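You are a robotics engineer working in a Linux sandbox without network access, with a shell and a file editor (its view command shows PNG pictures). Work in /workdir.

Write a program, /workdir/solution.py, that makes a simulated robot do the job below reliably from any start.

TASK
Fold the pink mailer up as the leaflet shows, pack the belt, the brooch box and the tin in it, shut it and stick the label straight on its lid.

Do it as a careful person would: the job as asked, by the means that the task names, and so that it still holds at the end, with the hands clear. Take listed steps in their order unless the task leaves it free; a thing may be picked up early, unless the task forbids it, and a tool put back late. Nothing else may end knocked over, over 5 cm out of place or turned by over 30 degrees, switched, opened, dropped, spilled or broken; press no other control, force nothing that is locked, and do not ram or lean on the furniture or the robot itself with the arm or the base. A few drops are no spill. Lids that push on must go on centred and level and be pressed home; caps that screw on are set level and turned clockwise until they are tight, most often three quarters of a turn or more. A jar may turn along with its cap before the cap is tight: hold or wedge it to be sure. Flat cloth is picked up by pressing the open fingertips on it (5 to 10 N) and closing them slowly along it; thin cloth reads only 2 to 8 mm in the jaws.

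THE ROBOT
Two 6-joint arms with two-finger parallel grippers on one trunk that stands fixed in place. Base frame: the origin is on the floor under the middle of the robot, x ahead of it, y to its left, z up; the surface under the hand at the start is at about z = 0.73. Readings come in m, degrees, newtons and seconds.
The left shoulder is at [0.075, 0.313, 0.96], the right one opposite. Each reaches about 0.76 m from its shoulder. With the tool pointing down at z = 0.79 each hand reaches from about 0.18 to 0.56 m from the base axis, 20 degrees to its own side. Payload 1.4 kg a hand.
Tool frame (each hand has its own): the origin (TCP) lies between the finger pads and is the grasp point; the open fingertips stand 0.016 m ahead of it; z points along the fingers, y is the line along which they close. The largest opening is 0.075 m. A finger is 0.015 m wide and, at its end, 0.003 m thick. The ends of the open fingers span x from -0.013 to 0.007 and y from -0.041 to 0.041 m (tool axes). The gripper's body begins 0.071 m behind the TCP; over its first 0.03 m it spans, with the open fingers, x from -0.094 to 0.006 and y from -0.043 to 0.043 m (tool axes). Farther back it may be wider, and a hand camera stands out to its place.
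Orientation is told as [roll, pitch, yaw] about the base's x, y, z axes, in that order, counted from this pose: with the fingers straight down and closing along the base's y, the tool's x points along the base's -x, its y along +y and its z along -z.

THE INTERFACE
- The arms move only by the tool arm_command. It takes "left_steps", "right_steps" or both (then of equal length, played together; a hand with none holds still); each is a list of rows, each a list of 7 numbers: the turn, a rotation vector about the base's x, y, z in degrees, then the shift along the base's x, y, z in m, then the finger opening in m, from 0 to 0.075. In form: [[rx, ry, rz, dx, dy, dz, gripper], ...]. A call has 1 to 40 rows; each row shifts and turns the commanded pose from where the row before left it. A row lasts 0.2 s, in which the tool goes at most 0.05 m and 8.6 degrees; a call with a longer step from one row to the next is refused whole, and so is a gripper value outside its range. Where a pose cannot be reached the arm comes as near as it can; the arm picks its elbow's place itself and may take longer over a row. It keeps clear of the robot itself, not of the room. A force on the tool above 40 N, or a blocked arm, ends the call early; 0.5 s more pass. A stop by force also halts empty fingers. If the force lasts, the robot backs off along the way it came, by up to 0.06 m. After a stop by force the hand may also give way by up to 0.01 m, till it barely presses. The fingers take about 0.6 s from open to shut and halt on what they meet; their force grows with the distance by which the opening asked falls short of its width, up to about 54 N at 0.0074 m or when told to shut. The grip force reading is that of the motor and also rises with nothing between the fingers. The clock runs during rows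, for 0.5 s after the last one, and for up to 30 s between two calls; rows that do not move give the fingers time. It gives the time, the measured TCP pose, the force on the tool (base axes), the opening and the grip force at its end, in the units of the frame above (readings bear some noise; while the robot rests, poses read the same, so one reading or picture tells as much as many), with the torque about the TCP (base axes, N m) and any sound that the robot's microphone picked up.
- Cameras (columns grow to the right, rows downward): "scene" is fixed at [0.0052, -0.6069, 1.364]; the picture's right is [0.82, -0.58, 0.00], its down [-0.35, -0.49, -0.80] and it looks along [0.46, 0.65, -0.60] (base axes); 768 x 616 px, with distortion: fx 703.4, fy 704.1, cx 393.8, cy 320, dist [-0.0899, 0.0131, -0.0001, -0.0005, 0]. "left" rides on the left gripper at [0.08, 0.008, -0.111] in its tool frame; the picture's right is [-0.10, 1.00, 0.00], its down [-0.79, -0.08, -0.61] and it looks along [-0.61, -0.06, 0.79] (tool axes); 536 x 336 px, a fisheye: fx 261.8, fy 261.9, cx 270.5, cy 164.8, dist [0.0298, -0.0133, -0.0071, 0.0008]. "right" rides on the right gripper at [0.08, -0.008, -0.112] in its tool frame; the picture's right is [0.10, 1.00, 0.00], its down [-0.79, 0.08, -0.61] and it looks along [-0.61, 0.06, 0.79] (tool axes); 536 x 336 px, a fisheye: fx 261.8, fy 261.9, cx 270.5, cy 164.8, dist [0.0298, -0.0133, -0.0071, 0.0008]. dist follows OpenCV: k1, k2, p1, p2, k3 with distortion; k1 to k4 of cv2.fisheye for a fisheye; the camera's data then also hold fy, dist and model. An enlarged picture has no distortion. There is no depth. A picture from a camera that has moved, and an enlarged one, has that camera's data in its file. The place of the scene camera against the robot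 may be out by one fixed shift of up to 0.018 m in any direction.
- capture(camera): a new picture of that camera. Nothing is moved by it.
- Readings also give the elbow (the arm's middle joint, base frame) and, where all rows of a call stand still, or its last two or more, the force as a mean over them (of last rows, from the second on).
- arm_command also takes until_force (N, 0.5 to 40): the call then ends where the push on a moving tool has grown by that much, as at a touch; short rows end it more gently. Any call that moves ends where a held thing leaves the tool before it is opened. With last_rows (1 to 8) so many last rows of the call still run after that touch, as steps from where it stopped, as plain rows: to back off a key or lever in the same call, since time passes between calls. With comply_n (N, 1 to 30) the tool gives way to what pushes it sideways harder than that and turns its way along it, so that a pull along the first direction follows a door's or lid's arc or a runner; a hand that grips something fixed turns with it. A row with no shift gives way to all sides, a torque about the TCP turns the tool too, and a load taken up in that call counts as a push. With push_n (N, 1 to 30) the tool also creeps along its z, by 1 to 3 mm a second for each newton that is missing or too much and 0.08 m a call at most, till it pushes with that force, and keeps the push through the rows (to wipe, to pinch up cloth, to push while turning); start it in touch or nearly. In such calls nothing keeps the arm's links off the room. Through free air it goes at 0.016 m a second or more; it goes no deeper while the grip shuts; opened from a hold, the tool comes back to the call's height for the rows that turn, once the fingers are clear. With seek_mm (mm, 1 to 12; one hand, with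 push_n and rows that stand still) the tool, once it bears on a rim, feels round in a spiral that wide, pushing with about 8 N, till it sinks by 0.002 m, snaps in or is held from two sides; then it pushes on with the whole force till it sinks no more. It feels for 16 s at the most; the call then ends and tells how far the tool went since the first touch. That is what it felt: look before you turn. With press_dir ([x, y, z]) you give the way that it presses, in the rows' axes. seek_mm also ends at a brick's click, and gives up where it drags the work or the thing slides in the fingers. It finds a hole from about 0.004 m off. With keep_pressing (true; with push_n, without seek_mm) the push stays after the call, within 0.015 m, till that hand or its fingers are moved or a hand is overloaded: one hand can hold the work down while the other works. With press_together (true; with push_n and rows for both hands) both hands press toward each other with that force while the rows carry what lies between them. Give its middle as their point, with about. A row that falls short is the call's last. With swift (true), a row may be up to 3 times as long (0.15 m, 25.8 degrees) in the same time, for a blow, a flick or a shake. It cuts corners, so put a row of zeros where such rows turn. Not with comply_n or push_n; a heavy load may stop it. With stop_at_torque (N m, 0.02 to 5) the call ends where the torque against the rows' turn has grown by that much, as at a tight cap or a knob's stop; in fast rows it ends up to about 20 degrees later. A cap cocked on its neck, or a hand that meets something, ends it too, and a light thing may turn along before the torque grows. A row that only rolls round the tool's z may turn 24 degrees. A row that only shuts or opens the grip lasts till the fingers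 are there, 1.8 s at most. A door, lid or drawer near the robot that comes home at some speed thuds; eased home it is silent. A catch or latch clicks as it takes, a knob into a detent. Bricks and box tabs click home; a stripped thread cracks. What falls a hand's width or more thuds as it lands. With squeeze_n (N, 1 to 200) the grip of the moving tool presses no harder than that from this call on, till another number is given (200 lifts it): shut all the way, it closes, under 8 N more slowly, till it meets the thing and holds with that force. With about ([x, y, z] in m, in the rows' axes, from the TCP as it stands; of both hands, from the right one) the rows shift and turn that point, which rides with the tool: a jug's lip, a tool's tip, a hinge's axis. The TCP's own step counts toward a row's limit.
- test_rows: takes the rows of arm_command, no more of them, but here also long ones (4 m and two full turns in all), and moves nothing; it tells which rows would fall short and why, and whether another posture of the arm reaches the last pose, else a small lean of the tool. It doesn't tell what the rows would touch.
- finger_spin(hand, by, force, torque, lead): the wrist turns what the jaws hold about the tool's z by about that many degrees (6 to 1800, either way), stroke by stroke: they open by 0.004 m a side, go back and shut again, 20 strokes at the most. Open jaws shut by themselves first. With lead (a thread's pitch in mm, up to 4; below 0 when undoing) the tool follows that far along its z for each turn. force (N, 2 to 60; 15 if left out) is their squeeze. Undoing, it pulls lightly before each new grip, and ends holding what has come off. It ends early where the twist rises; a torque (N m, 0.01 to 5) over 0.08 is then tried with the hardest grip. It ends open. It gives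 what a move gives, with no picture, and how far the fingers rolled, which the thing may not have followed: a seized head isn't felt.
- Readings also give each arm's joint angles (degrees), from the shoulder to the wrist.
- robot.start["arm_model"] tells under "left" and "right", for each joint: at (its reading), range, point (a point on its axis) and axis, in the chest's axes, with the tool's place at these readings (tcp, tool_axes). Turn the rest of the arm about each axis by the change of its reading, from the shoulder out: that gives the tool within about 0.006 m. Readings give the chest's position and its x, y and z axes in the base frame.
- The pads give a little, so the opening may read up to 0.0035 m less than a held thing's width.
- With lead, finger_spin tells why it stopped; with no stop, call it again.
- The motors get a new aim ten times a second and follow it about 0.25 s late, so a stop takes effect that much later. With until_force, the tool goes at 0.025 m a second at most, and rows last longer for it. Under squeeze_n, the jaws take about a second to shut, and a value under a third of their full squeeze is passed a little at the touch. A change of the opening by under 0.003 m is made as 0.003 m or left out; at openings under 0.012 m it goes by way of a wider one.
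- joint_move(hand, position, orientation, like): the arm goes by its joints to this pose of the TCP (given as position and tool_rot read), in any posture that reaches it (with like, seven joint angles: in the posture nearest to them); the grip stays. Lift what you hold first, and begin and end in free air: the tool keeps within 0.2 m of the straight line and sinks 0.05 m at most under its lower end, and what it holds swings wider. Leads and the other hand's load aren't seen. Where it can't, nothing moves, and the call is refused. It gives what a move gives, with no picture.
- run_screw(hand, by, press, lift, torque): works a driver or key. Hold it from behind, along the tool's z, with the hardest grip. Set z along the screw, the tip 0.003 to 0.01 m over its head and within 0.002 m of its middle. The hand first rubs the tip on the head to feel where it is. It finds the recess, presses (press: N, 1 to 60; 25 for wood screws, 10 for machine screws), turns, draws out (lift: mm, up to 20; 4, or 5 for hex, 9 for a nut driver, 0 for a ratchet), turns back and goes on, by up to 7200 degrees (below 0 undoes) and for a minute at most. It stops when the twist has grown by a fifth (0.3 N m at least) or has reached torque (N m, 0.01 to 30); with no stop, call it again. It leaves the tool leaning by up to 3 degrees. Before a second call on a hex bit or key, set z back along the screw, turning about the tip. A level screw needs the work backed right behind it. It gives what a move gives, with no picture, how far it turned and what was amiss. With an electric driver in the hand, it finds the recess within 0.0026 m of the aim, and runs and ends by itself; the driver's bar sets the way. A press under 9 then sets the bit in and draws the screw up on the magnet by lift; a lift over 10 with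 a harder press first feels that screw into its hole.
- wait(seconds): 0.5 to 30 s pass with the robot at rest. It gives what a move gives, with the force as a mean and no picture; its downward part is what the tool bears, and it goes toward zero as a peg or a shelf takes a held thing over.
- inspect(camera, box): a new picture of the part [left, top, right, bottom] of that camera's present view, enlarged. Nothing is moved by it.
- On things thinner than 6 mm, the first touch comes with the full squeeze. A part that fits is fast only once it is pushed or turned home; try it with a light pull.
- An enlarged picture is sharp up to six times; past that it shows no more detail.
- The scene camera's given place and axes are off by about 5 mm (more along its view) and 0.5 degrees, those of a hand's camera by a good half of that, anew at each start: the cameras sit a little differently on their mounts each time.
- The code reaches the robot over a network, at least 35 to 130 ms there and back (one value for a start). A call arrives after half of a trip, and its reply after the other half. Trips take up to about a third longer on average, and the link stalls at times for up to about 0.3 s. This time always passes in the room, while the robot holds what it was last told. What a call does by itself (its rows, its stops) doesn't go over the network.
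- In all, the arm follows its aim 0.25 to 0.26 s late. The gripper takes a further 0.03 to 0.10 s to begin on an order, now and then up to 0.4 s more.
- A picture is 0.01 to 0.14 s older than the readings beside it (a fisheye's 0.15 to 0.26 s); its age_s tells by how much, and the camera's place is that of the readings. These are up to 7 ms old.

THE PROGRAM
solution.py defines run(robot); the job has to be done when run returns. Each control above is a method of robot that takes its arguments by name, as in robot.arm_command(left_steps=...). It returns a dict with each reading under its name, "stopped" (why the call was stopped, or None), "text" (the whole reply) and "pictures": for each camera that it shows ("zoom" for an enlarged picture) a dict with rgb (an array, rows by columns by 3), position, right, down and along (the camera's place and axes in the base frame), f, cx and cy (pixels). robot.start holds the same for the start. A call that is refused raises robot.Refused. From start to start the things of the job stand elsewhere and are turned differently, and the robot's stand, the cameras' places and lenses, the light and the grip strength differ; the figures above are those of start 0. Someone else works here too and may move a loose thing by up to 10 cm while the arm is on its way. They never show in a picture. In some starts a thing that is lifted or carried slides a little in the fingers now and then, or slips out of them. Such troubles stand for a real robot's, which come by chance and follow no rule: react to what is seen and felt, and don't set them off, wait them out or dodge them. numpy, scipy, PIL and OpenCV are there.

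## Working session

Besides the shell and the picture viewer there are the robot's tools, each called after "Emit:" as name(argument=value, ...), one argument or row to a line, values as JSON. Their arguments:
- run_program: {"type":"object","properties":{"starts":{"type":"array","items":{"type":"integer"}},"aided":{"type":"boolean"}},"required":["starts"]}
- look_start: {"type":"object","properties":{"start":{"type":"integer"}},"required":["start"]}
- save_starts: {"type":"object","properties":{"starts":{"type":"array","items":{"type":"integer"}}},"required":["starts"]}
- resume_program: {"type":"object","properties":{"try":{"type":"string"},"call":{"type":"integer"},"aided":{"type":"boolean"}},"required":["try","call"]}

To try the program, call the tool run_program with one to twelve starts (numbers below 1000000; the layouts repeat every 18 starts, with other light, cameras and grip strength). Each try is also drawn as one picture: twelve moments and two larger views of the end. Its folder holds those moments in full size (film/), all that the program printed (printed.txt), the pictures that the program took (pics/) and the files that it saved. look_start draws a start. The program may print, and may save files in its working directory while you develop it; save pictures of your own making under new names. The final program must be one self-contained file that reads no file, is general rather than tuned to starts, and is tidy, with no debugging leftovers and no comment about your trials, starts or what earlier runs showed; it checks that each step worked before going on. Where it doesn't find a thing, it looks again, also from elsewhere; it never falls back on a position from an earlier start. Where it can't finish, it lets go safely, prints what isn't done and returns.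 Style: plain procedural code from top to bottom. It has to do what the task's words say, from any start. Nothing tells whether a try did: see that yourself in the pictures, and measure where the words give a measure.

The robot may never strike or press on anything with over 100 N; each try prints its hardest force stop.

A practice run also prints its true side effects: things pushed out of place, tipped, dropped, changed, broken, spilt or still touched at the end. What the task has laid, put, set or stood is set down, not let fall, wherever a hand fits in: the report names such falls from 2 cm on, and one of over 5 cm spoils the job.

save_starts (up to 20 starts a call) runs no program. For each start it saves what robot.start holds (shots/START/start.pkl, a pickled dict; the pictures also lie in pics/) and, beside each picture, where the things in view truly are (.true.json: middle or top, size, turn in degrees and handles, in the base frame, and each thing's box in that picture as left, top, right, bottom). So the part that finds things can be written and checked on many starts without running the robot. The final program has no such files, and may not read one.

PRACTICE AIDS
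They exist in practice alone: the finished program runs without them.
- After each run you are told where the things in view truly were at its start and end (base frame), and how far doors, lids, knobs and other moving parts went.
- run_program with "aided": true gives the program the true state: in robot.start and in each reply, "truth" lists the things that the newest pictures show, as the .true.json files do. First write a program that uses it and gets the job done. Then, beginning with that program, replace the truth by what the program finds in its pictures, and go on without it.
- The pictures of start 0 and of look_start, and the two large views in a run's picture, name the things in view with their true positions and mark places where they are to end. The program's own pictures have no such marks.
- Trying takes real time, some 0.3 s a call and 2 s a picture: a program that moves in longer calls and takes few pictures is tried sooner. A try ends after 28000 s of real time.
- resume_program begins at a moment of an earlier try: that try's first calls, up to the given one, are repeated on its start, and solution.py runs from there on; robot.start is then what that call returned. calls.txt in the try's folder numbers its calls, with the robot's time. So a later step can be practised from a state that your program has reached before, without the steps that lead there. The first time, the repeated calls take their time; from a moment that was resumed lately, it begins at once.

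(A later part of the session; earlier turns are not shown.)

View /workdir/runs/103_start1016/film.png

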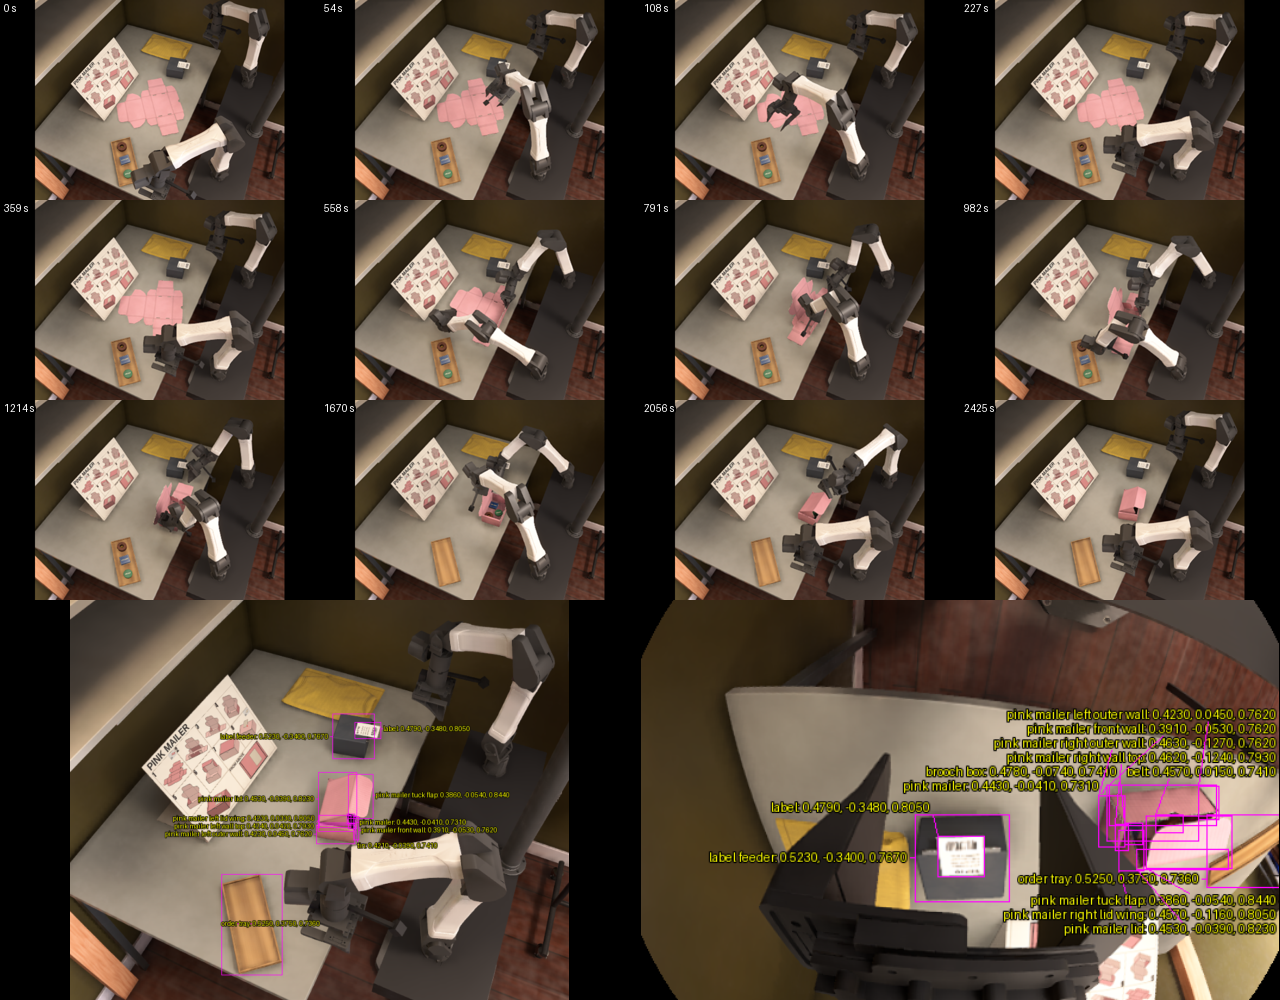

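```bash
cd /workdir && ls && cat src/80_pack.py
```

```text
build.sh
dev
devwrap.py
dry.py
exp.py
exp2.py
exp3.py
final.sh
lg.sh
lib0.py
lid.sh
mont.py
old
pics
r.sh
res.sh
runs
shots
solution.py
src
start0
tmp
vis0.py


# ---------------------------------------------------------------- packing

# Each thing's width, the tilt at which the hand clears the lid and the front wall, where it is set down, and its side.
GOODS = {"belt": dict(width=52, tilt=46, spot=(-21, 24), side=-1),
         "brooch box": dict(width=50, tilt=46, spot=(20, 24), side=1),
         "tin": dict(width=46, tilt=21, spot=(-1, -20), side=0)}
GRIP_HEIGHT = 6.0


def is_packed(name):
    """The belt and the brooch box lie in the back corners, and the tin before them, clear of the lid's flaps."""
    here, inside = THINGS[name]["foot"], on_mailer(0, 0, CARD)
    look_for(name, "left", [here, inside, (here + inside) / 2, THINGS["tray"]["foot"], here + (60, 90, 0), here - (60, 90, 0)])
    (x, y, _), side = in_mailer(THINGS[name]["foot"]), GOODS[name]["side"]
    return is_inside(THINGS[name]["foot"]) and (side * x > 33 and y > 14 if side else abs(x) < 14 and -28 < y < -11)


def grip_pose(foot, tilt, heading, gap):
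    ahead = along_mailer(cos(heading), sin(heading), 0)
    return pose(foot + GRIP_HEIGHT * UP + tilt / 12 * ahead, slanted(tilt, heading), gap)


def grips(name, foot, tilts, yaw=None, rooms=(20,)):
    """Ways down onto a thing, with some room in the jaws: onto a box by two of its faces, onto the others from any side."""
    square = name == "brooch box" and yaw is not None
    headings = yaw - MAILER["yaw"] + np.arange(0, 360, 90) if square else np.arange(0, 360, 10)
    for room, tilt in product((12,) if is_inside(foot) else rooms, tilts):
        for heading in sorted(headings, key=lambda a: abs(wrap(a - 90))):
            way = grip_pose(foot, tilt, heading, GOODS[name]["width"] + room)
            yield [shifted(way, 55 * UP), shifted(way, 20 * UP), way]


def put_work():
    puts = [grip_pose(on_mailer(*goods["spot"], CARD), goods["tilt"], 90, goods["width"]) for goods in GOODS.values()]
    return work("left", [puts + [shifted(puts[0], 85 * UP)]])


def halfway_place(name, tilt):
    """A free place on the table where a thing can be set down as it is held, and taken again as it has to be."""
    around = outline_points()
    places = plane_grid(STATE["table edge"] + np.arange(60, 400, 30), np.arange(60, 480, 30), MAILER["place"][2]).reshape(-1, 3)
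    for foot in sorted(places, key=lambda place: np.linalg.norm(place[:2] - (430, 240))):
        if min(box_gaps(foot, ROOM.values()), np.linalg.norm(around - foot, axis=1).min() - 30) > 55:
            cost, path = least_crowded("left", grips(name, foot, [tilt]))
            if cost < 40:
                return path[-1]
    raise Failed(f"there is no free place for the {name}")


def pick(name, path):
    """Go down onto a thing, making sure on the way that it is still there, and lift it."""
    hand = "left"
    enter(hand, path)
    settle(hand)
    was, across = THINGS[name], path[0]["R"][:, 1]
    if not is_inside(was["foot"]):
        view = take(hand)
        keep("thing", [view])  #dev
        if not spot(name, [view], was["foot"], 24) or np.linalg.norm(THINGS[name]["foot"] - was["foot"]) > 20:
            raise Failed(f"the {name} is not where it was")
    path = [shifted(way, (THINGS[name]["foot"] - was["foot"]) @ across * across) for way in path]
    ARM[hand]["way_out"] = path[::-1]
    move({hand: path[1]}, speed=12)
    settle(hand)
    move({hand: path[2]}, speed=4, rest=0)
    move({hand: shifted(path[2], gap=GOODS[name]["width"], shut=0)}, rest=5, squeeze_n=20)
    snap(hand); show(hand, f"grip {read_gap(hand):.1f}")  #dev
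    if not -9 < read_gap(hand) - GOODS[name]["width"] < 3:
        raise Failed(f"the {name} was not gripped squarely")
    move({hand: shifted(path[0], gap=read_gap(hand), shut=0)}, speed=10, rest=0)
    ARM[hand]["way_out"] = []
    return path[2]


def above(way):
    """Places over a pose in the mailer, away from the lid."""
    return [shifted(way, along_mailer(0, -height * 0.15 * (in_mailer(way["p"])[1] > 0), height)) for height in (24, 55, 85)]


def put(name, down):
    """Carry what the left hand holds to a pose, set it down and let go."""
    hand, width = "left", read_gap("left")
    down = dict(down, gap=width, shut=0)
    travel(hand, above(down)[-1], bulk=24)
    settle(hand)
    snap(hand); show(hand, f"over {read_gap(hand):.1f}")  #dev
    if read_gap(hand) < width - 12:
        raise Failed(f"the {name} slipped out of the fingers")
    free = pose(down["p"], down["R"], width + 7)
    ARM[hand]["way_out"] = [free, *above(free)]
    move({hand: [*above(down)[::-1], shifted(down, 8 * UP)]}, speed=8, rest=0)
    move({hand: shifted(down, -1 * UP, force=-2 * UP)}, speed=2, push=1)
    snap(hand); show(hand, "down"); things()  #dev
    move({hand: [free, free, above(free)[0]]}, speed=6, rest=0, squeeze_n=200)
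    release(hand)
    THINGS[name] = dict(THINGS[name], foot=on_ground(down["p"] - down["R"][:, 2] * (5, 5, 0)))


def push_aside(name):
    """The open hand does not fit beside a side wall, so a thing is pushed there with the shut fingers."""
    goods, (x, y, _) = GOODS[name], in_mailer(THINGS[name]["foot"])
    side = goods["side"]
    points = ((x - side * (goods["width"] / 2 + 7), min(y, 24)), (17 * side, 24), (10 * side, 24))
    behind, end, back = (grip_pose(on_mailer(*point, CARD + 1), goods["tilt"], 90, 0) for point in points)
    enter("left", [*above(behind)[::-1], behind])
    settle("left")
    move({"left": [*above(behind)[::-1], behind]}, speed=8, rest=0)
    ARM["left"]["way_out"] = [back, *above(back)]
    move({"left": [end, end, back]}, speed=4, rest=0)
    snap("left"); things()  #dev
    release("left")


def carry_in(name):
    """A thing that cannot be taken at about the tilt at which it goes into the mailer is first moved to a handier place."""
    goods, thing = GOODS[name], THINGS[name]
    cost, path = least_crowded("left", grips(name, thing["foot"], goods["tilt"] + vec(0, -4, 4, -8, 8, -12), thing["yaw"]))
    note("room", "left", cost)  #dev
    if cost < 450:
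        down = grip_pose(on_mailer(*goods["spot"], CARD), goods["tilt"], 90, 0)
    else:
        path = roomiest("left", grips(name, thing["foot"], range(0, 53, 4), thing["yaw"], (20, 12)))
        down = halfway_place(name, np.degrees(np.arccos(-path[0]["R"][2, 2])))
    taken, width = pick(name, path), read_gap("left")
    try:
        put(name, down)
    except Failed:
        if read_gap("left") > width - 12 and not ARM["left"]["way_out"]:
            put(name, taken)
        raise


def pack(name):
    def can_be_pushed():
        x, y, _ = in_mailer(THINGS[name]["foot"])
        return is_inside(THINGS[name]["foot"]) and GOODS[name]["side"] * x > 0 and y > 8

    if make_room([put_work()], 200):
        return
    STATE["at work on"] = ("tray", *GOODS)
    ROOM.pop(name, None)
    if not can_be_pushed():
        carry_in(name)
    if can_be_pushed():
        push_aside(name)


# ---------------------------------------------------------------- the lid

def lid_work():
    """Paths by which the right hand takes the upright lid by its edge, over its flat wing and clear of the tuck flap."""
    across, up, _ = panel_axes("lid")

    def path(pitch, y, flip):
        way = pose(on_mailer(*on_panel("lid", 63, y)), tool(-cos(pitch) * across - sin(pitch) * up, flip * up), 36)
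        return [shifted(way, -82 * way["R"][:, 2]), shifted(way, -40 * way["R"][:, 2]), way]

    return work("right", [path(pitch, y, flip) for pitch, y in ((22, 146), (30, 145), (38, 143), (46, 150)) for flip in (1, -1)],
                shapes=[folded({"tuck": angle}, ("lid", "right lid wing")) for angle in (fold("tuck"), 60, 120)])


def tuck_pinches(slants):
    """Paths by which the left hand takes the tuck flap by its faces."""
    across, along, face = panel_axes("tuck")
    for slant, flip in product(slants, (1, -1)):
        z = -SIDE["left"] * sin(slant) * across - cos(slant) * along
        way = pose(on_mailer(*on_panel("tuck", SIDE["left"] * 35, 240)), tool(z, flip * cross(z, face)), 34)
        yield [shifted(way, -62 * way["R"][:, 2]), way]


def break_tuck_crease():
    """This crease is too stiff for a finger's push, so the left hand pinches the flap and turns with it."""
    start, hinge = fold("tuck"), on_mailer(*on_panel("tuck", 0, 218.5))

    def turned(way, angle):
        return swung(way, hinge, along_mailer(angle - start, 0, 0))

    paths = ([*path, turned(path[1], 70), turned(path[0], 37)] for path in tuck_pinches((25, 35, 15, 45)))
    path = roomiest("left", paths, [folded(without=("tuck",))])[:2]
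    pinch("left", path)
    grip, ARM["left"]["holding"] = ARM["left"]["aim"], False
    move({"left": [turned(grip, angle) for angle in np.linspace(start, 70, 6)]}, spin=3, rest=5)
    closeup(); show("left", f"tuck turned {read_gap('left'):.1f}")  #dev
    move({"left": [turned(grip, angle) for angle in (55, 37)]}, spin=5, rest=0)
    MAILER["folds"]["tuck"] = 37.0
    release("left", [turned(way, 37) for way in path[::-1]])


def tuck_is_folded():
    return fold("tuck") > 52


def wing_is_folded(hand):
    return fold(hand + " lid wing") > 86.5


def fold_wing(hand):
    """A wing is bent far over, so that it springs back to just beyond square."""
    name = hand + " lid wing"
    fold_flap(hand, name, (77.5 * SIDE[hand], 168), 165 if fold(name) < 70 else 170, (2.45, 1.2))


def fold_tuck_and_left_wing():
    """The tuck flap is left short of square, so that its spring will hold the lid shut."""
    if make_room([lid_work(), shut_work()]):
        return
    pinch("right", best_path(lid_work()))
    bear("right", 10)
    look("lid")
    if not tuck_is_folded():
        break_tuck_crease()
        fold_flap("left", "tuck", (-30, 218.5), 122, (3, 3))
        look("lid", "tuck")
    if tuck_is_folded() and not wing_is_folded("left"):
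        fold_wing("left")


def fold_right_wing():
    """The left hand keeps the lid upright by the folded tuck flap."""
    if make_room([lid_work(), shut_work()]):
        return
    pinch("left", roomiest("left", tuck_pinches((45, 35, 55, 25, 65)), [folded(without=("tuck",))]))
    bear("left", 5, on_mailer(*on_panel("lid", -20, 218.5)))
    look("lid")
    fold_wing("right")


def shut_path(start, tuck, swing, flip, first_tilt):
    """One finger bends the tuck flap in, the other leads the lid down behind it and presses it home."""
    hinge = on_panel("lid", 0, 115)

    def ray(angle):
        return vec(0, -sin(angle), cos(angle))

    def way(behind, tilt, gap, force, drive):
        R = tool(cos(swing) * ray(180 + tilt) - sin(swing) * X_AXIS, flip * X_AXIS)
        middle = on_mailer(*(behind + gap / 2 * ray(90 + tilt)))
        return dict(pose(middle, R, gap, along_mailer(0, *force)), drive=along_mailer(*drive))

    def both(lid, tuck, force=(0, 0), drive=(0, 0, 0), wider=0.0, rise=0.0):
        corner, tilt = hinge + 103.5 * ray(lid), np.interp(lid, (0, 60), (first_tilt, 30))
        ahead = corner + 37 * ray(lid + tuck) + CARD / 2 * ray(lid + tuck - 90)
        line, back = ray(90 + tilt), ray(lid - 90)
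        gap = wider + (CARD / 2 - (ahead - corner) @ back) / (-line @ back)
        return way(ahead - gap * line + rise * UP, tilt, gap, force, drive)

    def bending(tuck, wider):
        """A push toward the lid's crease bends the tuck flap and leaves the lid as it is."""
        inward = -unit(103.5 * ray(start) + 37 * ray(start + tuck))
        return both(start, tuck, (0.3, -4.5) if start < 15 else 1.5 * inward[1:], inward, wider)

    def leading(lid):
        force = (-np.interp(lid, (15, 40), (2, 0)) * (start < 15), np.interp(lid, (15, 45), (-4.5, -2.5)) if start < 15 else -1)
        return both(lid, np.interp(lid, (0, 60), (122, 114)), force, ray(lid + 90))

    def one(lid, tilt, gap, force=3.5):
        return way(hinge + 72 * ray(lid) + CARD / 2 * ray(lid - 90), tilt, gap, (0, -force), ray(lid + 90))

    return [both(start, tuck, wider=10, rise=35), both(start, tuck, wider=10, rise=6), both(start, tuck, wider=8),
            bending(90, 6), bending(105, 5), bending(122, 0),
            *(leading(lid) for lid in (10, 20, 30, 40, 50, 58, 64, 69) if lid > start + 3),
            one(71, 15, 44), one(74, 0, 50), one(76, 0, 62), one(82, 0, 62), one(90, 0, 62), one(90, 0, 62, 9)]


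def lid_is_shut():
    return fold("lid") + fold("back wall") > 174


def shut_work(start=0.0, tuck=68.0):
    return work("right", [shut_path(start, tuck, swing, flip, tilt)
                          for tilt in (-14, -6) for swing in (0, 15, 30) for flip in (1, -1)])


def keep_up(hand, path, most=4.0):
    """Follow waypoints, and push the harder along the way that each one drives, the more the hand lags."""
    extra = 0.0
    for way in path:
        for _ in range(3):
            move({hand: shifted(way, force=way["force"] + extra * way["drive"])}, speed=7, push=2)
            lag = (way["p"] - true_pose(hand)[0]) @ way["drive"]
            closeup(); show(hand, f"lid {read_gap(hand):.1f} lag {lag:.1f} extra {extra:.1f}")  #dev
            last, extra = extra, float(np.clip(extra + 0.6 * lag / softness(hand, way["drive"]), 0, most))
            if lag < 4 or last == most:
                break
        if lag > 18:
            raise Failed("the lid does not go down")


def shut_lid():
    """The left fingers stand on the table where the mailer would slide to: before it, or behind it if the lid is half down."""
    start = np.clip(fold("lid") - 3, 0, 55)
    if start < 15 and make_room([shut_work(), label_work()]):
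        return
    path = best_path(shut_work(start, fold("tuck")))
    side = -1 if start < 15 else 1
    entry, stops = along_mailer(0, 20 * side, 22), [(x, 61.5 * side, 0) for x in (-25, -40, -55, -70)]
    stop = holding_pose("left", stops, path[-2::-2], [{"lid": 45, "tuck": 120}], 10, (0,), entry, 60)
    if stop:
        press_on("left", stop, 10, entry)
    enter("right", path)
    move({"right": path[1]}, speed=8)
    settle("right")
    move({"right": path[2]}, speed=7, rest=0)
    keep_up("right", path[3:-1])
    release("left")
    go_home("left")
    move({"right": path[-1]}, push=2)
    closeup(); show("right", "lid end")  #dev
    release("right", [slack(path[-1]), slack(path[-1], 150)])
    MAILER["folds"].update({"lid": 90.0, "tuck": 90.0})


# ---------------------------------------------------------------- the label

LABEL_SPOT, LID_TOP = 23.0, 62.5
LABEL_FREE = 60.0       # how much of the label hangs from the fingertips
SHUT = dict.fromkeys(("lid", "tuck", "left lid wing", "right lid wing"), 90.0)


def label_is_on():
    x, y, z = in_mailer(THINGS["label"]["foot"])
    return abs(x - LABEL_SPOT) < 25 and abs(y) < 16 and abs(z - LID_TOP) < 8


def label_axes(yaw, pitch, swing, flip):
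    """Tool axes with the jaws' plane sloping down along a label."""
    T = turn(yaw * UP) @ turn(-pitch * X_AXIS)
    z = T @ vec(-sin(swing), cos(swing), 0)
    return axes(z, flip * cross(z, T[:, 2]))


def label_pick(swing, flip):
    """(cost, path) onto the label's free end; the flatter the fingers lie, the less they bend it."""
    label = THINGS["label"]
    T, choices = turn(label["yaw"] * UP), []
    for pitch in (32, 40, 48, 56):
        R = label_axes(label["yaw"], pitch, swing, flip)
        way = pose(label["foot"] + T @ vec(0, 38 - LABEL_FREE, 3), R, 26 + (pitch - 32) / 2)
        path = [shifted(way, T @ vec(0, -35, -4)), shifted(way, -4 * UP), way, shifted(way, 62 * UP, gap=0.0)]
        cost = least_crowded("right", [path], [folded(SHUT)], [])[0]
        choices.append((cost + 0.6 * (pitch - 32) ** 2 + 0.04 * swing ** 2, path))
    return min(choices, key=lambda choice: choice[0])


def label_work():
    """Paths that take the label, bring its far end and then all of it down on the lid, and back out from under it."""
    paths, costs = [], []
    furnish()
    STATE["at work on"] = ("feeder",)
    ROOM.pop("label", None)
    takings = {(swing, flip): label_pick(swing, flip) for swing in (0, 15, -15, 30, -30, 45, -45) for flip in (1, -1)}
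    STATE["at work on"] = ()
    furnish()
    for (swing, flip), (cost, taking) in takings.items():
        for pitch in (32, 40, 48, 56) if np.isfinite(cost) else ():
            R = label_axes(MAILER["yaw"], pitch, swing, flip)
            path = [pose(on_mailer(LABEL_SPOT - 1, 36 - (LABEL_FREE - 1) * cos(a), LID_TOP + (LABEL_FREE - 1) * sin(a)), R)
                    for a in np.linspace(pitch + 4, 8, 5)]
            paths.append(path + [shifted(path[-1], along_mailer(0, -30, 3), gap=10.0, taking=taking)])
            costs.append(cost + 0.4 * (pitch - 32) ** 2)
    if not paths:
        raise Failed("the label is out of reach")
    return work("right", paths, shapes=[folded(SHUT)], tolls=np.array(costs) - min(costs))


def take_label(path):
    """Pinch the label's free end and lift it off its feeder."""
    ready, under, grip, lifted = path
    STATE["at work on"] = ("feeder", "label")
    enter("right", [ready, under, grip])
    settle("right")
    snap("right")  #dev
    move({"right": [under, grip]}, speed=5)
    settle("right")
    move({"right": shifted(grip, gap=0.0)}, rest=4, squeeze_n=200)
    snap("right"); lab("shut")  #dev
    ARM["right"]["way_out"] = []
    move({"right": lifted}, speed=3)
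    snap("right"); lab("lifted")  #dev
    if locate("label", [take("right")], THINGS["label"]["foot"], 7)["clearness"] > 0.7:
        raise Failed("the label stayed on its feeder")
    del ROOM["label"]


def hold_label(beside):
    hold("left", [(LABEL_SPOT, 22, LID_TOP)], beside, [], 6, (24, 0))


def lay_label(lay, out):
    """The label's far end comes down first; the left hand holds that, if it has room, while the right one lets go."""
    travel("right", shifted(lay[0], 25 * UP), bulk=10)
    settle("right")
    snap("right"); closeup(130); lab("over")  #dev
    move({"right": lay}, speed=3)
    free = shifted(lay[-1], 3 * UP, gap=10.0)
    away = [shifted(out, along_mailer(*step)) for step in ((0, -8, 30), (70, -8, 55), (140, 0, 80))]
    if not attempt(hold_label, [free, out, *away]):
        release("left")
        go_home("left")
    move({"right": free}, rest=3)
    move({"right": out}, speed=2, rest=0)
    move({"right": away}, rest=0)
    go_home("right")


def press_label():
    """The left hand presses the label on from end to end."""
    if not ARM["left"]["holding"]:
        hold_label([ARM["right"]["aim"]])
    first = ARM["left"]["aim"]
    for y in (8, -6, -20, -32, 33):
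        way, last = shifted(first, along_mailer(0, y - 22, 0)), ARM["left"]["aim"]
        move({"left": [slack(last), slack(last, 7), slack(way, 7)]}, speed=6, rest=0)
        ARM["left"]["way_out"] = [slack(way), slack(way, 8), slack(way, 25)]
        land("left", way)
    release("left")
    closeup(130); lab("end")  #dev


def stick_label():
    if not STATE["label laid"]:
        look_for("label", "right", [THINGS["feeder"]["foot"]] * 2)
        THINGS["feeder"] = THINGS["label"]
        job = label_work()
        place, yaw, _ = find_place([[job]], toll=400)
        if not is_here(place, yaw):
            return drag(place, yaw, (62, 45), LID_TOP)
        *lay, out = best_path(job)
        take_label(out["taking"])
        lay_label(lay, out)
        STATE["label laid"] = True
    press_label()
    look_for("label", "left", [on_mailer(LABEL_SPOT, 0, LID_TOP)] * 2)
```

```bash
cd /workdir && cat src/99_run.py && wc src/*
```

```text
# ---------------------------------------------------------------- the job

def repeat(step, is_done, panels, tries):
    """Work at a step, look at what came of it, and go on till it is done."""
    STATE.update(drags=0, caution=0)
    for _ in range(tries):
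        if is_done():
            return
        attempt(step)
        if not attempt(withdraw):
            withdraw()
        look(*panels)
    if not is_done():
        raise Failed("it did not work in several tries")


def get_ready():
    """finding the things"""
    views = calibrate()
    survey()
    calibrate_heights(views)


def do_front_wall():
    """folding the front wall"""
    repeat(raise_front_wall, lambda: fold("front wall") > 77, ["front wall"], 8)


def do_back_wall():
    """folding the back wall"""
    repeat(raise_back_wall, lambda: fold("back wall") > 70, ["front wall", "back wall", "lid"], 7)


def do_right_ears():
    """folding the right ears"""
    repeat(lambda: fold_ears("right"), lambda: ears_are_in("right"), ["front wall", "back wall", *ears("right")], 5)


def do_left_ears():
    """folding the left ears"""
    repeat(lambda: fold_ears("left"), lambda: ears_are_in("left"), ["front wall", "back wall", *ears("left")], 5)


def do_left_side():
    """rolling and locking the left side"""
    repeat(fold_left_side, lambda: side_is_locked("left"), ["back wall", "left back ear", *side_panels("left")], 5)
    note_locked("left")


def do_right_side():
    """rolling and locking the right side"""
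    repeat(fold_right_side, lambda: side_is_locked("right"), side_panels("right"), 4)
    note_locked("right")


def do_packing():
    """packing the belt, the brooch box and the tin"""
    for name in GOODS:
        if not attempt(repeat, lambda: pack(name), lambda: is_packed(name), ["lid"], 6) and not is_inside(THINGS[name]["foot"]):
            raise Failed(f"the {name} is not in the mailer")
    withdraw()


def do_left_flaps():
    """folding the tuck flap and the lid's left wing"""
    repeat(fold_tuck_and_left_wing, lambda: tuck_is_folded() and wing_is_folded("left"), ["lid", "tuck", "left lid wing"], 5)


def do_right_wing():
    """folding the lid's right wing"""
    repeat(fold_right_wing, lambda: wing_is_folded("right"), ["lid", "tuck", "right lid wing"], 5)


def do_lid():
    """shutting the lid"""
    repeat(shut_lid, lid_is_shut, ["lid", "tuck"], 5)


def do_label():
    """sticking the label on"""
    repeat(stick_label, label_is_on, [], 4)


STEPS = [get_ready, do_front_wall, do_back_wall, do_right_ears, do_left_ears, do_left_side, do_right_side, do_packing,
         do_left_flaps, do_right_wing, do_lid, do_label]


def run(robot):
    start_arms(robot)
    steps = list(STEPS)
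    try:
        while steps:
            steps[0]()
            steps.pop(0)
    except Exception as trouble:
        print("Giving up:", trouble)
    attempt(withdraw)
    if steps:
        print("Not done:", "; ".join(step.__doc__ for step in steps))
    else:
        print("The mailer is folded, packed, shut and labelled.")
   171    911   5824 src/10_geometry.py
   212   1341  10272 src/20_motion.py
   380   2551  18404 src/30_model.py
   269   1879  14574 src/40_vision.py
   194   1380  10630 src/44_fit.py
    46    283   2094 src/45_look.py
   149   1085   7659 src/47_things.py
    92    532   4415 src/50_start.py
   208   1202   9084 src/60_moves.py
   205   1250   9548 src/70_place.py
   421   2451  19157 src/75_fold.py
   435   2442  19280 src/80_pack.py
   103    306   3045 src/99_run.py
  2885  17613 133986 total
```

```bash
cd /workdir && cat src/30_model.py
```

```text
# ---------------------------------------------------------------- the mailer as hinged panels

CARD = 3.0
TABLE = 730.0
MAILER = dict(place=vec(380, -60, TABLE), yaw=-90.0, folds={})


def circle(x, y, radius, first, last, count):
    return [(x + radius * cos(a), y + radius * sin(a)) for a in np.linspace(first, last, count)]


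def mirror(points, sx=1, sy=1):
    """Mirrored points, still anticlockwise."""
    return [(sx * x, sy * y) for x, y in points][::sx * sy]


def edge_samples(lines, step=4):
    """Points (x, y, dx, dy) about a step apart along the lines."""
    samples = []
    for line in lines:
        for a, b in zip(np.array(line[:-1], float), np.array(line[1:], float)):
            count = max(1, round(np.linalg.norm(b - a) / step))
            samples += [[*(a + (b - a) * (i + 0.5) / count), *unit(b - a)] for i in range(count)]
    return np.array(samples).reshape(-1, 4)


def blank_panels():
    """Each panel's parent, crease, outline and cut edges on the flat blank."""
    panels = {}

    def add(name, parent, crease, outline, cuts):
        panels[name] = dict(parent=parent, crease=vec(*crease, 0), outline=np.array(outline, float),
                            out=np.sign(vec(*crease, 0)), cuts=edge_samples(cuts), hull=ConvexHull(outline).equations,
                            rim=edge_samples([outline + outline[:1]] * ("wall top" not in name), 8))

    slot = [(79.3, 16.8), (79.3, 39.5), (84.3, 39.5), (84.3, 16.8), (79.3, 16.8)]
    rim = [(-85, -114.7), *circle(0, -114.7, 11, 180, 0, 7), (85, -114.7)]
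    tuck = [(72.5, 218.5), *circle(52, 253, 20.5, 0, 90, 5)]
    tuck += mirror(tuck, -1)
    ear = [(85, 57), (130.5, 57), (134.3, 61.5), (134.3, 96.8), (109.5, 111.2), (85, 112.4)]
    wing = [(77.5, 117.5), (85, 118.7), (96.7, 124.4), (109.5, 135.4), (120.3, 148.7), (128.6, 162), (128.6, 194),
            (77.5, 212.4)]
    outer = [(88, -55.3), (149.5, -55.3), (149.5, 55.3), (88, 55.3)]
    inner = [(156.5, -51), (214.5, -48.2), (214.5, 48.2), (156.5, 51)]
    add("base", None, (0, 0), [(-88, -54), (88, -54), (88, 54), (-88, 54)],
        [mirror(slot, sx, sy) for sx in (1, -1) for sy in (1, -1)])
    add("front wall", "base", (0, -54), [(-85, -54), *rim, (85, -54)], [rim])
    add("back wall", "base", (0, 54), [(85, 54), (85, 115), (-85, 115), (-85, 54)], [])
    add("lid", "back wall", (0, 115), [(77.5, 115), (77.5, 218.5), (-77.5, 218.5), (-77.5, 115)], [])
    add("tuck", "lid", (0, 218.5), tuck, [tuck])
    for side, s in SIDE.items():
        add(side + " front ear", "front wall", (85 * s, 0), mirror(ear, s, -1), [mirror(ear, s, -1)])
        add(side + " back ear", "back wall", (85 * s, 0), mirror(ear, s), [mirror(ear, s)])
        add(side + " lid wing", "lid", (77.5 * s, 0), mirror(wing, s), [mirror(wing, s)])
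        add(side + " outer wall", "base", (88 * s, 0), mirror(outer, s),
            [mirror([(95, -55.3), outer[1]], s, sy) for sy in (1, -1)])
        add(side + " wall top", side + " outer wall", (149.5 * s, 0),
            mirror([(149.5, -51), inner[0], inner[3], (149.5, 51)], s), [])
        add(side + " inner wall", side + " wall top", (156.5 * s, 0), mirror(inner, s),
            [mirror(inner[:2] + [(214.5, -39)], s, sy) for sy in (1, -1)] + [mirror([(214.5, -16), (214.5, 16)], s)])
    return panels


PANELS = blank_panels()


def is_cut(panel):
    """Which points of a panel's rim lie on cut edges rather than on creases."""
    apart = (panel["rim"][:, None] - np.vstack([panel["cuts"], [0] * 4])) * (1, 1, 5, 5)
    return np.linalg.norm(apart, axis=2).min(1) < 3


IS_CUT = np.concatenate([is_cut(panel) for panel in PANELS.values()])


def panel_frames(mailer):
    """For each panel (R, t): a point of the flat blank's middle plane lies at R @ point + t."""
    frames = {"base": (turn(mailer["yaw"] * UP), mailer["place"] + CARD / 2 * UP)}
    for name, panel in PANELS.items():
        if panel["parent"]:
            R0, t0 = frames[panel["parent"]]
            R = turn(cross(panel["out"], UP) * mailer["folds"].get(name, 0))
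            frames[name] = (R0 @ R, t0 + R0 @ (panel["crease"] - R @ panel["crease"]))
    return frames


def within(outline, points):
    a, b = outline, np.roll(outline, -1, 0)
    x, y = points[:, :1], points[:, 1:2]
    crossing = x < (b[:, 0] - a[:, 0]) * (y - a[:, 1]) / (b[:, 1] - a[:, 1] + 1e-9) + a[:, 0]
    return (((a[:, 1] > y) != (b[:, 1] > y)) & crossing).sum(1) % 2 == 1


def first_hit(frames, eye, points):
    """Where the rays from the eye first meet card: 1 at the points themselves, infinite if nowhere."""
    nearest = np.full(len(points), np.inf)
    for name, (R, t) in frames.items():
        e, q = (eye - t) @ R, (points - t) @ R
        along = (np.sign(e[2]) * CARD / 2 - e[2]) / (q[:, 2] - e[2] + 1e-9)
        met = (along > 0) & within(PANELS[name]["outline"], e + along[:, None] * (q - e))
        nearest = np.where(met, np.minimum(along, nearest), nearest)
    return nearest


def on_mailer(*point):
    return MAILER["place"] + along_mailer(*point)


def along_mailer(*direction):
    return turn(MAILER["yaw"] * UP) @ vec(*direction)


def in_mailer(point):
    return (point - MAILER["place"]) @ turn(MAILER["yaw"] * UP)


def fold(name):
    return MAILER["folds"].get(name, 0.0)


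def folded(changes=(), without=()):
    """The panels' frames as they are, or as they would be with some folds changed."""
    frames = panel_frames({**MAILER, "folds": {**MAILER["folds"], **dict(changes)}})
    return {name: frame for name, frame in frames.items() if name not in without}


def on_panel(name, x, y):
    """Where a point of the flat blank now is, in the mailer's frame."""
    R, t = folded()[name]
    return in_mailer(R @ vec(x, y, 0) + t)


def panel_axes(name, changes=()):
    """Where the flat blank's X, Y and Z now point on a panel, in the mailer's frame."""
    return (turn(-MAILER["yaw"] * UP) @ folded(changes)[name][0]).T


# ---------------------------------------------------------------- room for the hands

def gripper_balls():
    """Rows (x, y, z, radius, finger) that roughly fill the shut gripper, from its fingertips."""
    balls = []
    for z, half in ((-3, 1.6), (-10, 2.3), (-19, 3.4), (-30, 5), (-42, 7.5), (-55, 10.5), (-70, 13.5)):
        far = np.interp(-z, (0, 51, 71), (-6, -55, -94))
        for x in np.linspace(6 - half, far + half, 2 + int((6 - far) / 18)):
            balls += [(x, s * half, z, half, s) for s in (1, -1)]
    balls += [(x, y, -102, 17, 0) for x in (-9, -33, -56, -79) for y in (-27, 0, 27)]
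    balls += [(-ROLL_OFFSET, 0, z, 36, 0) for z in (-130, -155, -182)]
    balls += [(x, 0, -140, 12, 0) for x in (5, 30, 55)] + [(84, 0, -135, 24, 0)]
    return np.array(balls)


GRIPPER = gripper_balls()
# Balls along the arm, as mixtures of the shoulder, the elbow, the wrist and the wrist's centre.
LINK_BALLS = np.array([(0, 0, 0.5, 0.5), *((0, t, 1 - t, 0) for t in np.linspace(0, 1, 6)), (0.2, 0.8, 0, 0), (0.4, 0.6, 0, 0)])
RADII = np.r_[GRIPPER[:, 3], 46, [46] * len(LINK_BALLS)]
# The room that each ball should keep from the card, which the fingertips are meant to touch.
CARD_ROOM = np.r_[np.minimum(-0.22 * GRIPPER[:, 2] - 3, 18), [18] * (1 + len(LINK_BALLS))]
# Boxes are (middle, axes, half size).
BODY = [(vec(0, 0, 823), np.eye(3), vec(152, 480, 23)), *((vec(60, y, 900), np.eye(3), vec(55, 55, 70)) for y in (300, -300))]
ROOM = {}


def arm_balls(hand, way):
    """Middles of the balls round the gripper, the wrist and the arm."""
    local = GRIPPER[:, :3] + np.multiply.outer(way["gap"], GRIPPER[:, 4:] * (0, 0.5, 0))
    _, _, joint_axes, joints = forward(hand, inverse(hand, way["p"], way["R"])[0])
    motor = joints[..., 4:5, :] - 64 * SIDE[hand] * joint_axes[..., 4:5, :]
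    links = LINK_BALLS @ joints[..., 1:5, :]
    return np.concatenate([way["p"][..., None, :] + local @ way["R"].swapaxes(-1, -2), motor, links], -2)


def box_gaps(points, boxes):
    """How far points keep from the nearest box; below zero inside one."""
    beyond = (np.abs((points - middle) @ R) - half for middle, R, half in boxes)
    return np.min([np.linalg.norm(np.maximum(b, 0), axis=-1) + np.minimum(b.max(-1), 0) for b in beyond], 0)


def hand_gaps(balls, others):
    squares = dot(balls, balls) + dot(others, others)[:, 0] - 2 * balls @ others.T
    return (np.sqrt(np.abs(squares)) - RADII).min(-1) - RADII


def card_gaps(balls, frames):
    least = balls[..., 2] - MAILER["place"][2]
    for name, (R, t) in frames.items():
        hull, local = PANELS[name]["hull"], (balls - t) @ R
        aside = np.maximum((local[..., :2] @ hull[:, :2].T + hull[:, 2]).max(-1), 0)
        least = np.minimum(least, np.hypot(aside, local[..., 2]) - CARD / 2)
    return least - RADII


def other(hand):
    return HANDS[1 - HANDS.index(hand)]


def room_gaps(hand, way, beside):
    """For each ball, how far it keeps from the robot, the things about and the other hand's poses beside it."""
    order = as_commanded(hand, way)
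    balls, told = arm_balls(hand, way), arm_balls(hand, order)
    gaps = [box_gaps(balls, BODY) - RADII, 1.5 * (box_gaps(told, BODY) - RADII - 15 - STATE["caution"])]
    for name, box in ROOM.items():
        gaps.append(box_gaps(balls, [box]) - RADII + (20 - CARD_ROOM) * (name in STATE["at work on"]))
    for theirs in beside:
        gaps += [hand_gaps(balls, arm_balls(other(hand), theirs)) + 0.8 * CARD_ROOM - 4,
                 hand_gaps(told, arm_balls(other(hand), as_commanded(other(hand), theirs))) - 4 - STATE["caution"]]
    return np.min(gaps, 0)


def crowding(hand, way, shapes, beside=None):
    """How short of room a pose is, or each of an array of them; infinite if it cannot be taken."""
    order = as_commanded(hand, way)
    joints = np.minimum(inverse(hand, way["p"], way["R"])[1], inverse(hand, order["p"], order["R"])[1])
    short = 20 - room_gaps(hand, way, [ARM[other(hand)]["aim"]] if beside is None else beside)
    balls = arm_balls(hand, way)
    for frames in shapes:
        short = np.maximum(short, CARD_ROOM - card_gaps(balls, frames))
    short = np.maximum(np.concatenate([short, 24 - 2 * joints[..., None]], -1), 0)
    return np.where(short.max(-1) < 18, short.max(-1) ** 2 + 0.2 * (short ** 2).sum(-1), np.inf)


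def stacked(ways):
    """Waypoints, or waypoints of arrays, as one waypoint of arrays."""
    return {key: np.array([way[key] for way in ways]) for key in ("p", "R", "gap", "force", "torque", "finger")}


def least_crowded(hand, paths, shapes=None, beside=None):
    """(cost, path) of the first of several paths with enough room, or else of the one with the most."""
    best = (np.inf, None)
    for path in paths:
        cost = crowding(hand, stacked(path), [folded()] if shapes is None else shapes, beside).max()
        if cost < best[0]:
            best = (cost, path)
        if cost < 40:
            break
    return best


def roomiest(hand, paths, shapes=None, beside=None):
    path = least_crowded(hand, paths, shapes, beside)[1]
    if path is None:
        raise Failed(f"there is no room for the {hand} hand to work")
    return path


def home(hand, gap=75.0):
    return pose(vec(250, -380 * SIDE[hand], 940), TOOL_DOWN, gap)


def clearance(hand, way, bulk=0.0):
    """How far an arm keeps from everything, with a thing of some bulk at its fingertips."""
    gaps = np.minimum(card_gaps(arm_balls(hand, way), folded()), room_gaps(hand, way, [ARM[other(hand)]["aim"]]))
    return (gaps - bulk * (CARD_ROOM < 0)).min(-1)


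def free_ways(hand, goal, bulk):
    """Ways through free air to a pose: the straight one in the joints, then detours. They go slowly close to things."""
    start = ARM[hand]["aim"]
    (first, _), (last, margin), (away, _) = (inverse(hand, w["p"], w["R"]) for w in (start, goal, home(hand)))
    if margin < 0:
        raise Failed(f"a place is out of the {hand} arm's reach")
    ends = [(w["p"], min(clearance(hand, w, bulk), 25) - 3) for w in (start, goal)]
    chance, limits = np.random.default_rng(0), (JOINT_LOW + 3, JOINT_HIGH - 3)
    for number in range(400):
        pull = min(0.3 + number / 16, 1)
        leads = [inverse(hand, w["p"] + pull * (chance.uniform(0, 70) * UP - chance.uniform(0, 90) * w["R"][:, 2]), w["R"])[0]
                 for w in (start, goal)]
        vias = [q + pull * chance.uniform(0, 1) * (away - q) * (1, 1, 1, 1, 1, chance.uniform(0, 1))
                + pull * chance.normal(0, 8, 6) for q in leads]
        vias = [leads[0], *vias, leads[1]] if number % 2 == 0 else leads
        vias = [np.clip(q, *(np.clip(end + joint_error(hand, q), *limits) for end in limits)) for q in vias if number]
        corners = [first, *vias, last]
        joints = np.vstack([np.linspace(a, b, int(np.abs((b - a) / vec(4, 4, 4, 7, 7, 8)).max()) + 2)[1:]
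                            for a, b in zip(corners[:-1], corners[1:])])
        p, R = forward(hand, joints)[:2]
        gain, enough = (0.15, 22) if number < 100 else (0.05, 22 - number / 35)
        needed = np.minimum(enough, np.minimum(*(c + gain * np.linalg.norm(p - end, axis=1) for end, c in ends)))
        needed -= max(0, number - 200) / 30
        gaps = np.interp(np.linspace(0, 1, len(p) + 1)[1:], (0.4, 0.7), (start["gap"], goal["gap"]))
        room = clearance(hand, dict(pose(p, R), gap=gaps), bulk)
        if (room > needed).all():
            ways = [dict(goal, p=a, R=b, gap=c) for a, b, c in zip(p, R, gaps)]
            rows = np.where(np.minimum(room, np.r_[room[1:], room[-1]]) < 16, 3, 1)
            yield [between(a, b, (k + 1) / count) for a, b, count in zip([slack(start), *ways], ways, rows) for k in range(count)]


def travel(hand, goal, rest=1, bulk=0.0):
    """Go through free air to a pose. Where the robot turns a way down, other ones are tried."""
    trouble, caution = Failed(f"there is no free way for the {hand} arm"), STATE["caution"]
    for skipped in (0, 1, 4, 9, 16):
        ways = next(islice(free_ways(hand, goal, bulk), skipped, None), None)
        if ways is None:
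            break
        # The robot's guard reckons with the opening that the fingers have when a call begins.
        closing = sum(way["gap"] > goal["gap"] + 1 for way in ways) + 1 if ARM[hand]["aim"]["gap"] > goal["gap"] + 15 else 0
        try:
            for part, rows in ((ways[:closing], 0), (ways[closing:], rest)):
                if part:
                    move({hand: part}, speed=45, spin=8.3, rest=rows, patience=0)
            return
        except TurnedDown as reason:
            note("STOP turned down", str(reason)[:150])  #dev
            trouble, STATE["caution"] = reason, caution + 7
    raise trouble


# ---------------------------------------------------------------- how to hold the hand along a stroke

def all_stances():
    """Tool axes in the mailer's frame, about 15 degrees apart, from straight down to nearly level."""
    stances = []
    for tilt, step in ((0, 360), (12, 45), (23, 30), (34, 15), (45, 15), (56, 15), (66, 15)):
        for heading in range(0, 360, step):
            lean = turn(tilt * cross(vec(cos(heading), sin(heading), 0), UP))
            stances += [lean @ turn(spin * UP) @ TOOL_DOWN for spin in range(0, 360, 15)]
    return np.array(stances)


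STANCES = all_stances()
JAW_LINE, POINTING = STANCES[..., 1], STANCES[..., 2]


def knot(point, push=(0, 0, 0), folds=(), force=(0, 0, 0), gap=0.0, finger=0, only=True, panel=None):
    """A place, in the mailer's frame, where a fingertip touches a panel while it pushes one way."""
    return dict(point=vec(*point), push=vec(*push), shapes=[folded(f) for f in (folds if isinstance(folds, list) else [folds])],
                force=vec(*force), gap=gap, finger=finger, only=np.broadcast_to(only, len(STANCES)), panel=panel)


def overlap(hand, k, way):
    """How far the fingers would reach through the panel that their tip is to push."""
    (R, t), hull = k["shapes"][0][k["panel"]], PANELS[k["panel"]]["hull"]
    local = (arm_balls(hand, way) - t) @ R
    aside = (local[..., :2] @ hull[:, :2].T + hull[:, 2]).max(-1)
    depth = np.sign(along_mailer(*k["push"]) @ R[:, 2]) * local[..., 2] + CARD / 2
    return np.maximum(np.minimum(depth, 3 - aside) + RADII, 0)[..., np.flatnonzero(GRIPPER[:, 4])].max(-1)


def knot_pose(k, stance):
    """The fingertip stands back from the card by what it measures that way."""
    back = np.abs(k["push"] @ STANCES[stance]) @ (4.5, 1.5 if k["finger"] else 3.0, 0)
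    return pose(MAILER["place"] + (k["point"] - back[..., None] * k["push"]) @ turn(MAILER["yaw"] * UP).T,
                turn(MAILER["yaw"] * UP) @ STANCES[stance], k["gap"], along_mailer(*k["force"]), k["finger"])


def knot_costs(hand, k, beside=None):
    """The stances that can be taken at a knot, how short of room they are, and their joint angles."""
    stances = np.flatnonzero(k["only"])
    way = knot_pose(k, stances)
    q, margin = inverse(hand, way["p"], way["R"])
    stances, q = stances[margin > 3], q[margin > 3]
    way = knot_pose(k, stances)
    cost = crowding(hand, way, k["shapes"], beside) + (4 * overlap(hand, k, way) ** 2 if k["panel"] else 0)
    best = np.argsort(cost)[:min(500, np.isfinite(cost).sum())]
    return stances[best], cost[best], q[best]


def plan(hand, knots, beside=None):
    """Waypoints through the knots, with the hand turned so that it has room and turns little."""
    layers = []
    for k in knots:
        stances, cost, q = knot_costs(hand, k, beside)
        before = None
        if layers and len(stances):
            last, total, last_q, _ = layers[-1]
            cosines = (STANCES[stances].reshape(-1, 9) @ STANCES[last].reshape(-1, 9).T - 1) / 2
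            swing = np.degrees(np.arccos(np.clip(cosines, -1, 1)))
            steps = total + np.where((swing < 25) & (np.abs(q[:, None] - last_q).max(2) < 45), 0.1 * swing ** 2, np.inf)
            before, cost = steps.argmin(1), cost + steps.min(1)
        if not np.isfinite(cost).any():
            note("no plan at", len(layers), k["point"], len(stances))  #dev
            raise Failed(f"there is no room for the {hand} hand to work")
        layers.append((stances, cost, q, before))
    ways, choice = [], layers[-1][1].argmin()
    note("plan", hand, layers[-1][1].min())  #dev
    for k, (stances, _, _, before) in zip(knots[::-1], layers[::-1]):
        ways.insert(0, knot_pose(k, stances[choice]))
        choice = None if before is None else before[choice]
    return ways
```

```bash
cd /workdir && ls runs/103_start1016 && ls runs/103_start1016/pics | grep png | tail -90 | tr '\n' ' ' && sed -n '1,3p' runs/103_start1016/calls.txt && cat runs/103_start1016/printed.txt
```

```text
calls.txt
film
film.png
pics
printed.txt
solution.py
1531_left.png 1536_right.png 1539_right.png 1542_right.png 1632_left.png 1635_left.png 1638_left.png 1643_right.png 1646_right.png 1650_right.png 1714_left.png 1717_left.png 1720_left.png 1725_right.png 1728_right.png 1731_right.png 1795_left.png 1798_left.png 1801_left.png 1806_right.png 1809_right.png 1812_right.png 1868_left.png 1871_left.png 1874_left.png 1879_right.png 1882_right.png 1885_right.png 1948_left.png 1952_left.png 1955_left.png 1960_right.png 1963_right.png 1966_right.png 226_left.png 229_left.png 233_left.png 238_right.png 241_right.png 279_left.png 282_left.png 285_left.png 291_right.png 294_right.png 321_left.png 324_left.png 327_left.png 333_right.png 336_right.png 411_left.png 414_left.png 417_left.png 423_right.png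 426_right.png 516_left.png 519_left.png 522_left.png 528_right.png 531_right.png 534_right.png 558_right.png 561_right.png 564_right.png 660_left.png 663_left.png 666_left.png 671_right.png 674_right.png 677_right.png 713_left.png 716_left.png 719_left.png 804_left.png 807_left.png 810_left.png 815_right.png 818_right.png 822_right.png 843_left.png 846_left.png 849_left.png 905_left.png 908_left.png 911_left.png 917_right.png 920_right.png 923_right.png 944_right.png 947_right.png 950_right.png 1 0.2 s test_rows
2 1.1 s arm_command
3 2.2 s joint_move
Trouble: the arms cannot make a move: right hand would fall short: row 17 (row 17: joint 4 at its end (1 is at the shoulder); short by 0.008 m and 0.0 degrees; no clear posture reaches the last pose from here; it does with the tool turned by [0.0, -15.0, 0.0] degrees about the base axes)
Giving up: it did not work in several tries
Not done: shutting the lid; sticking the label on
```

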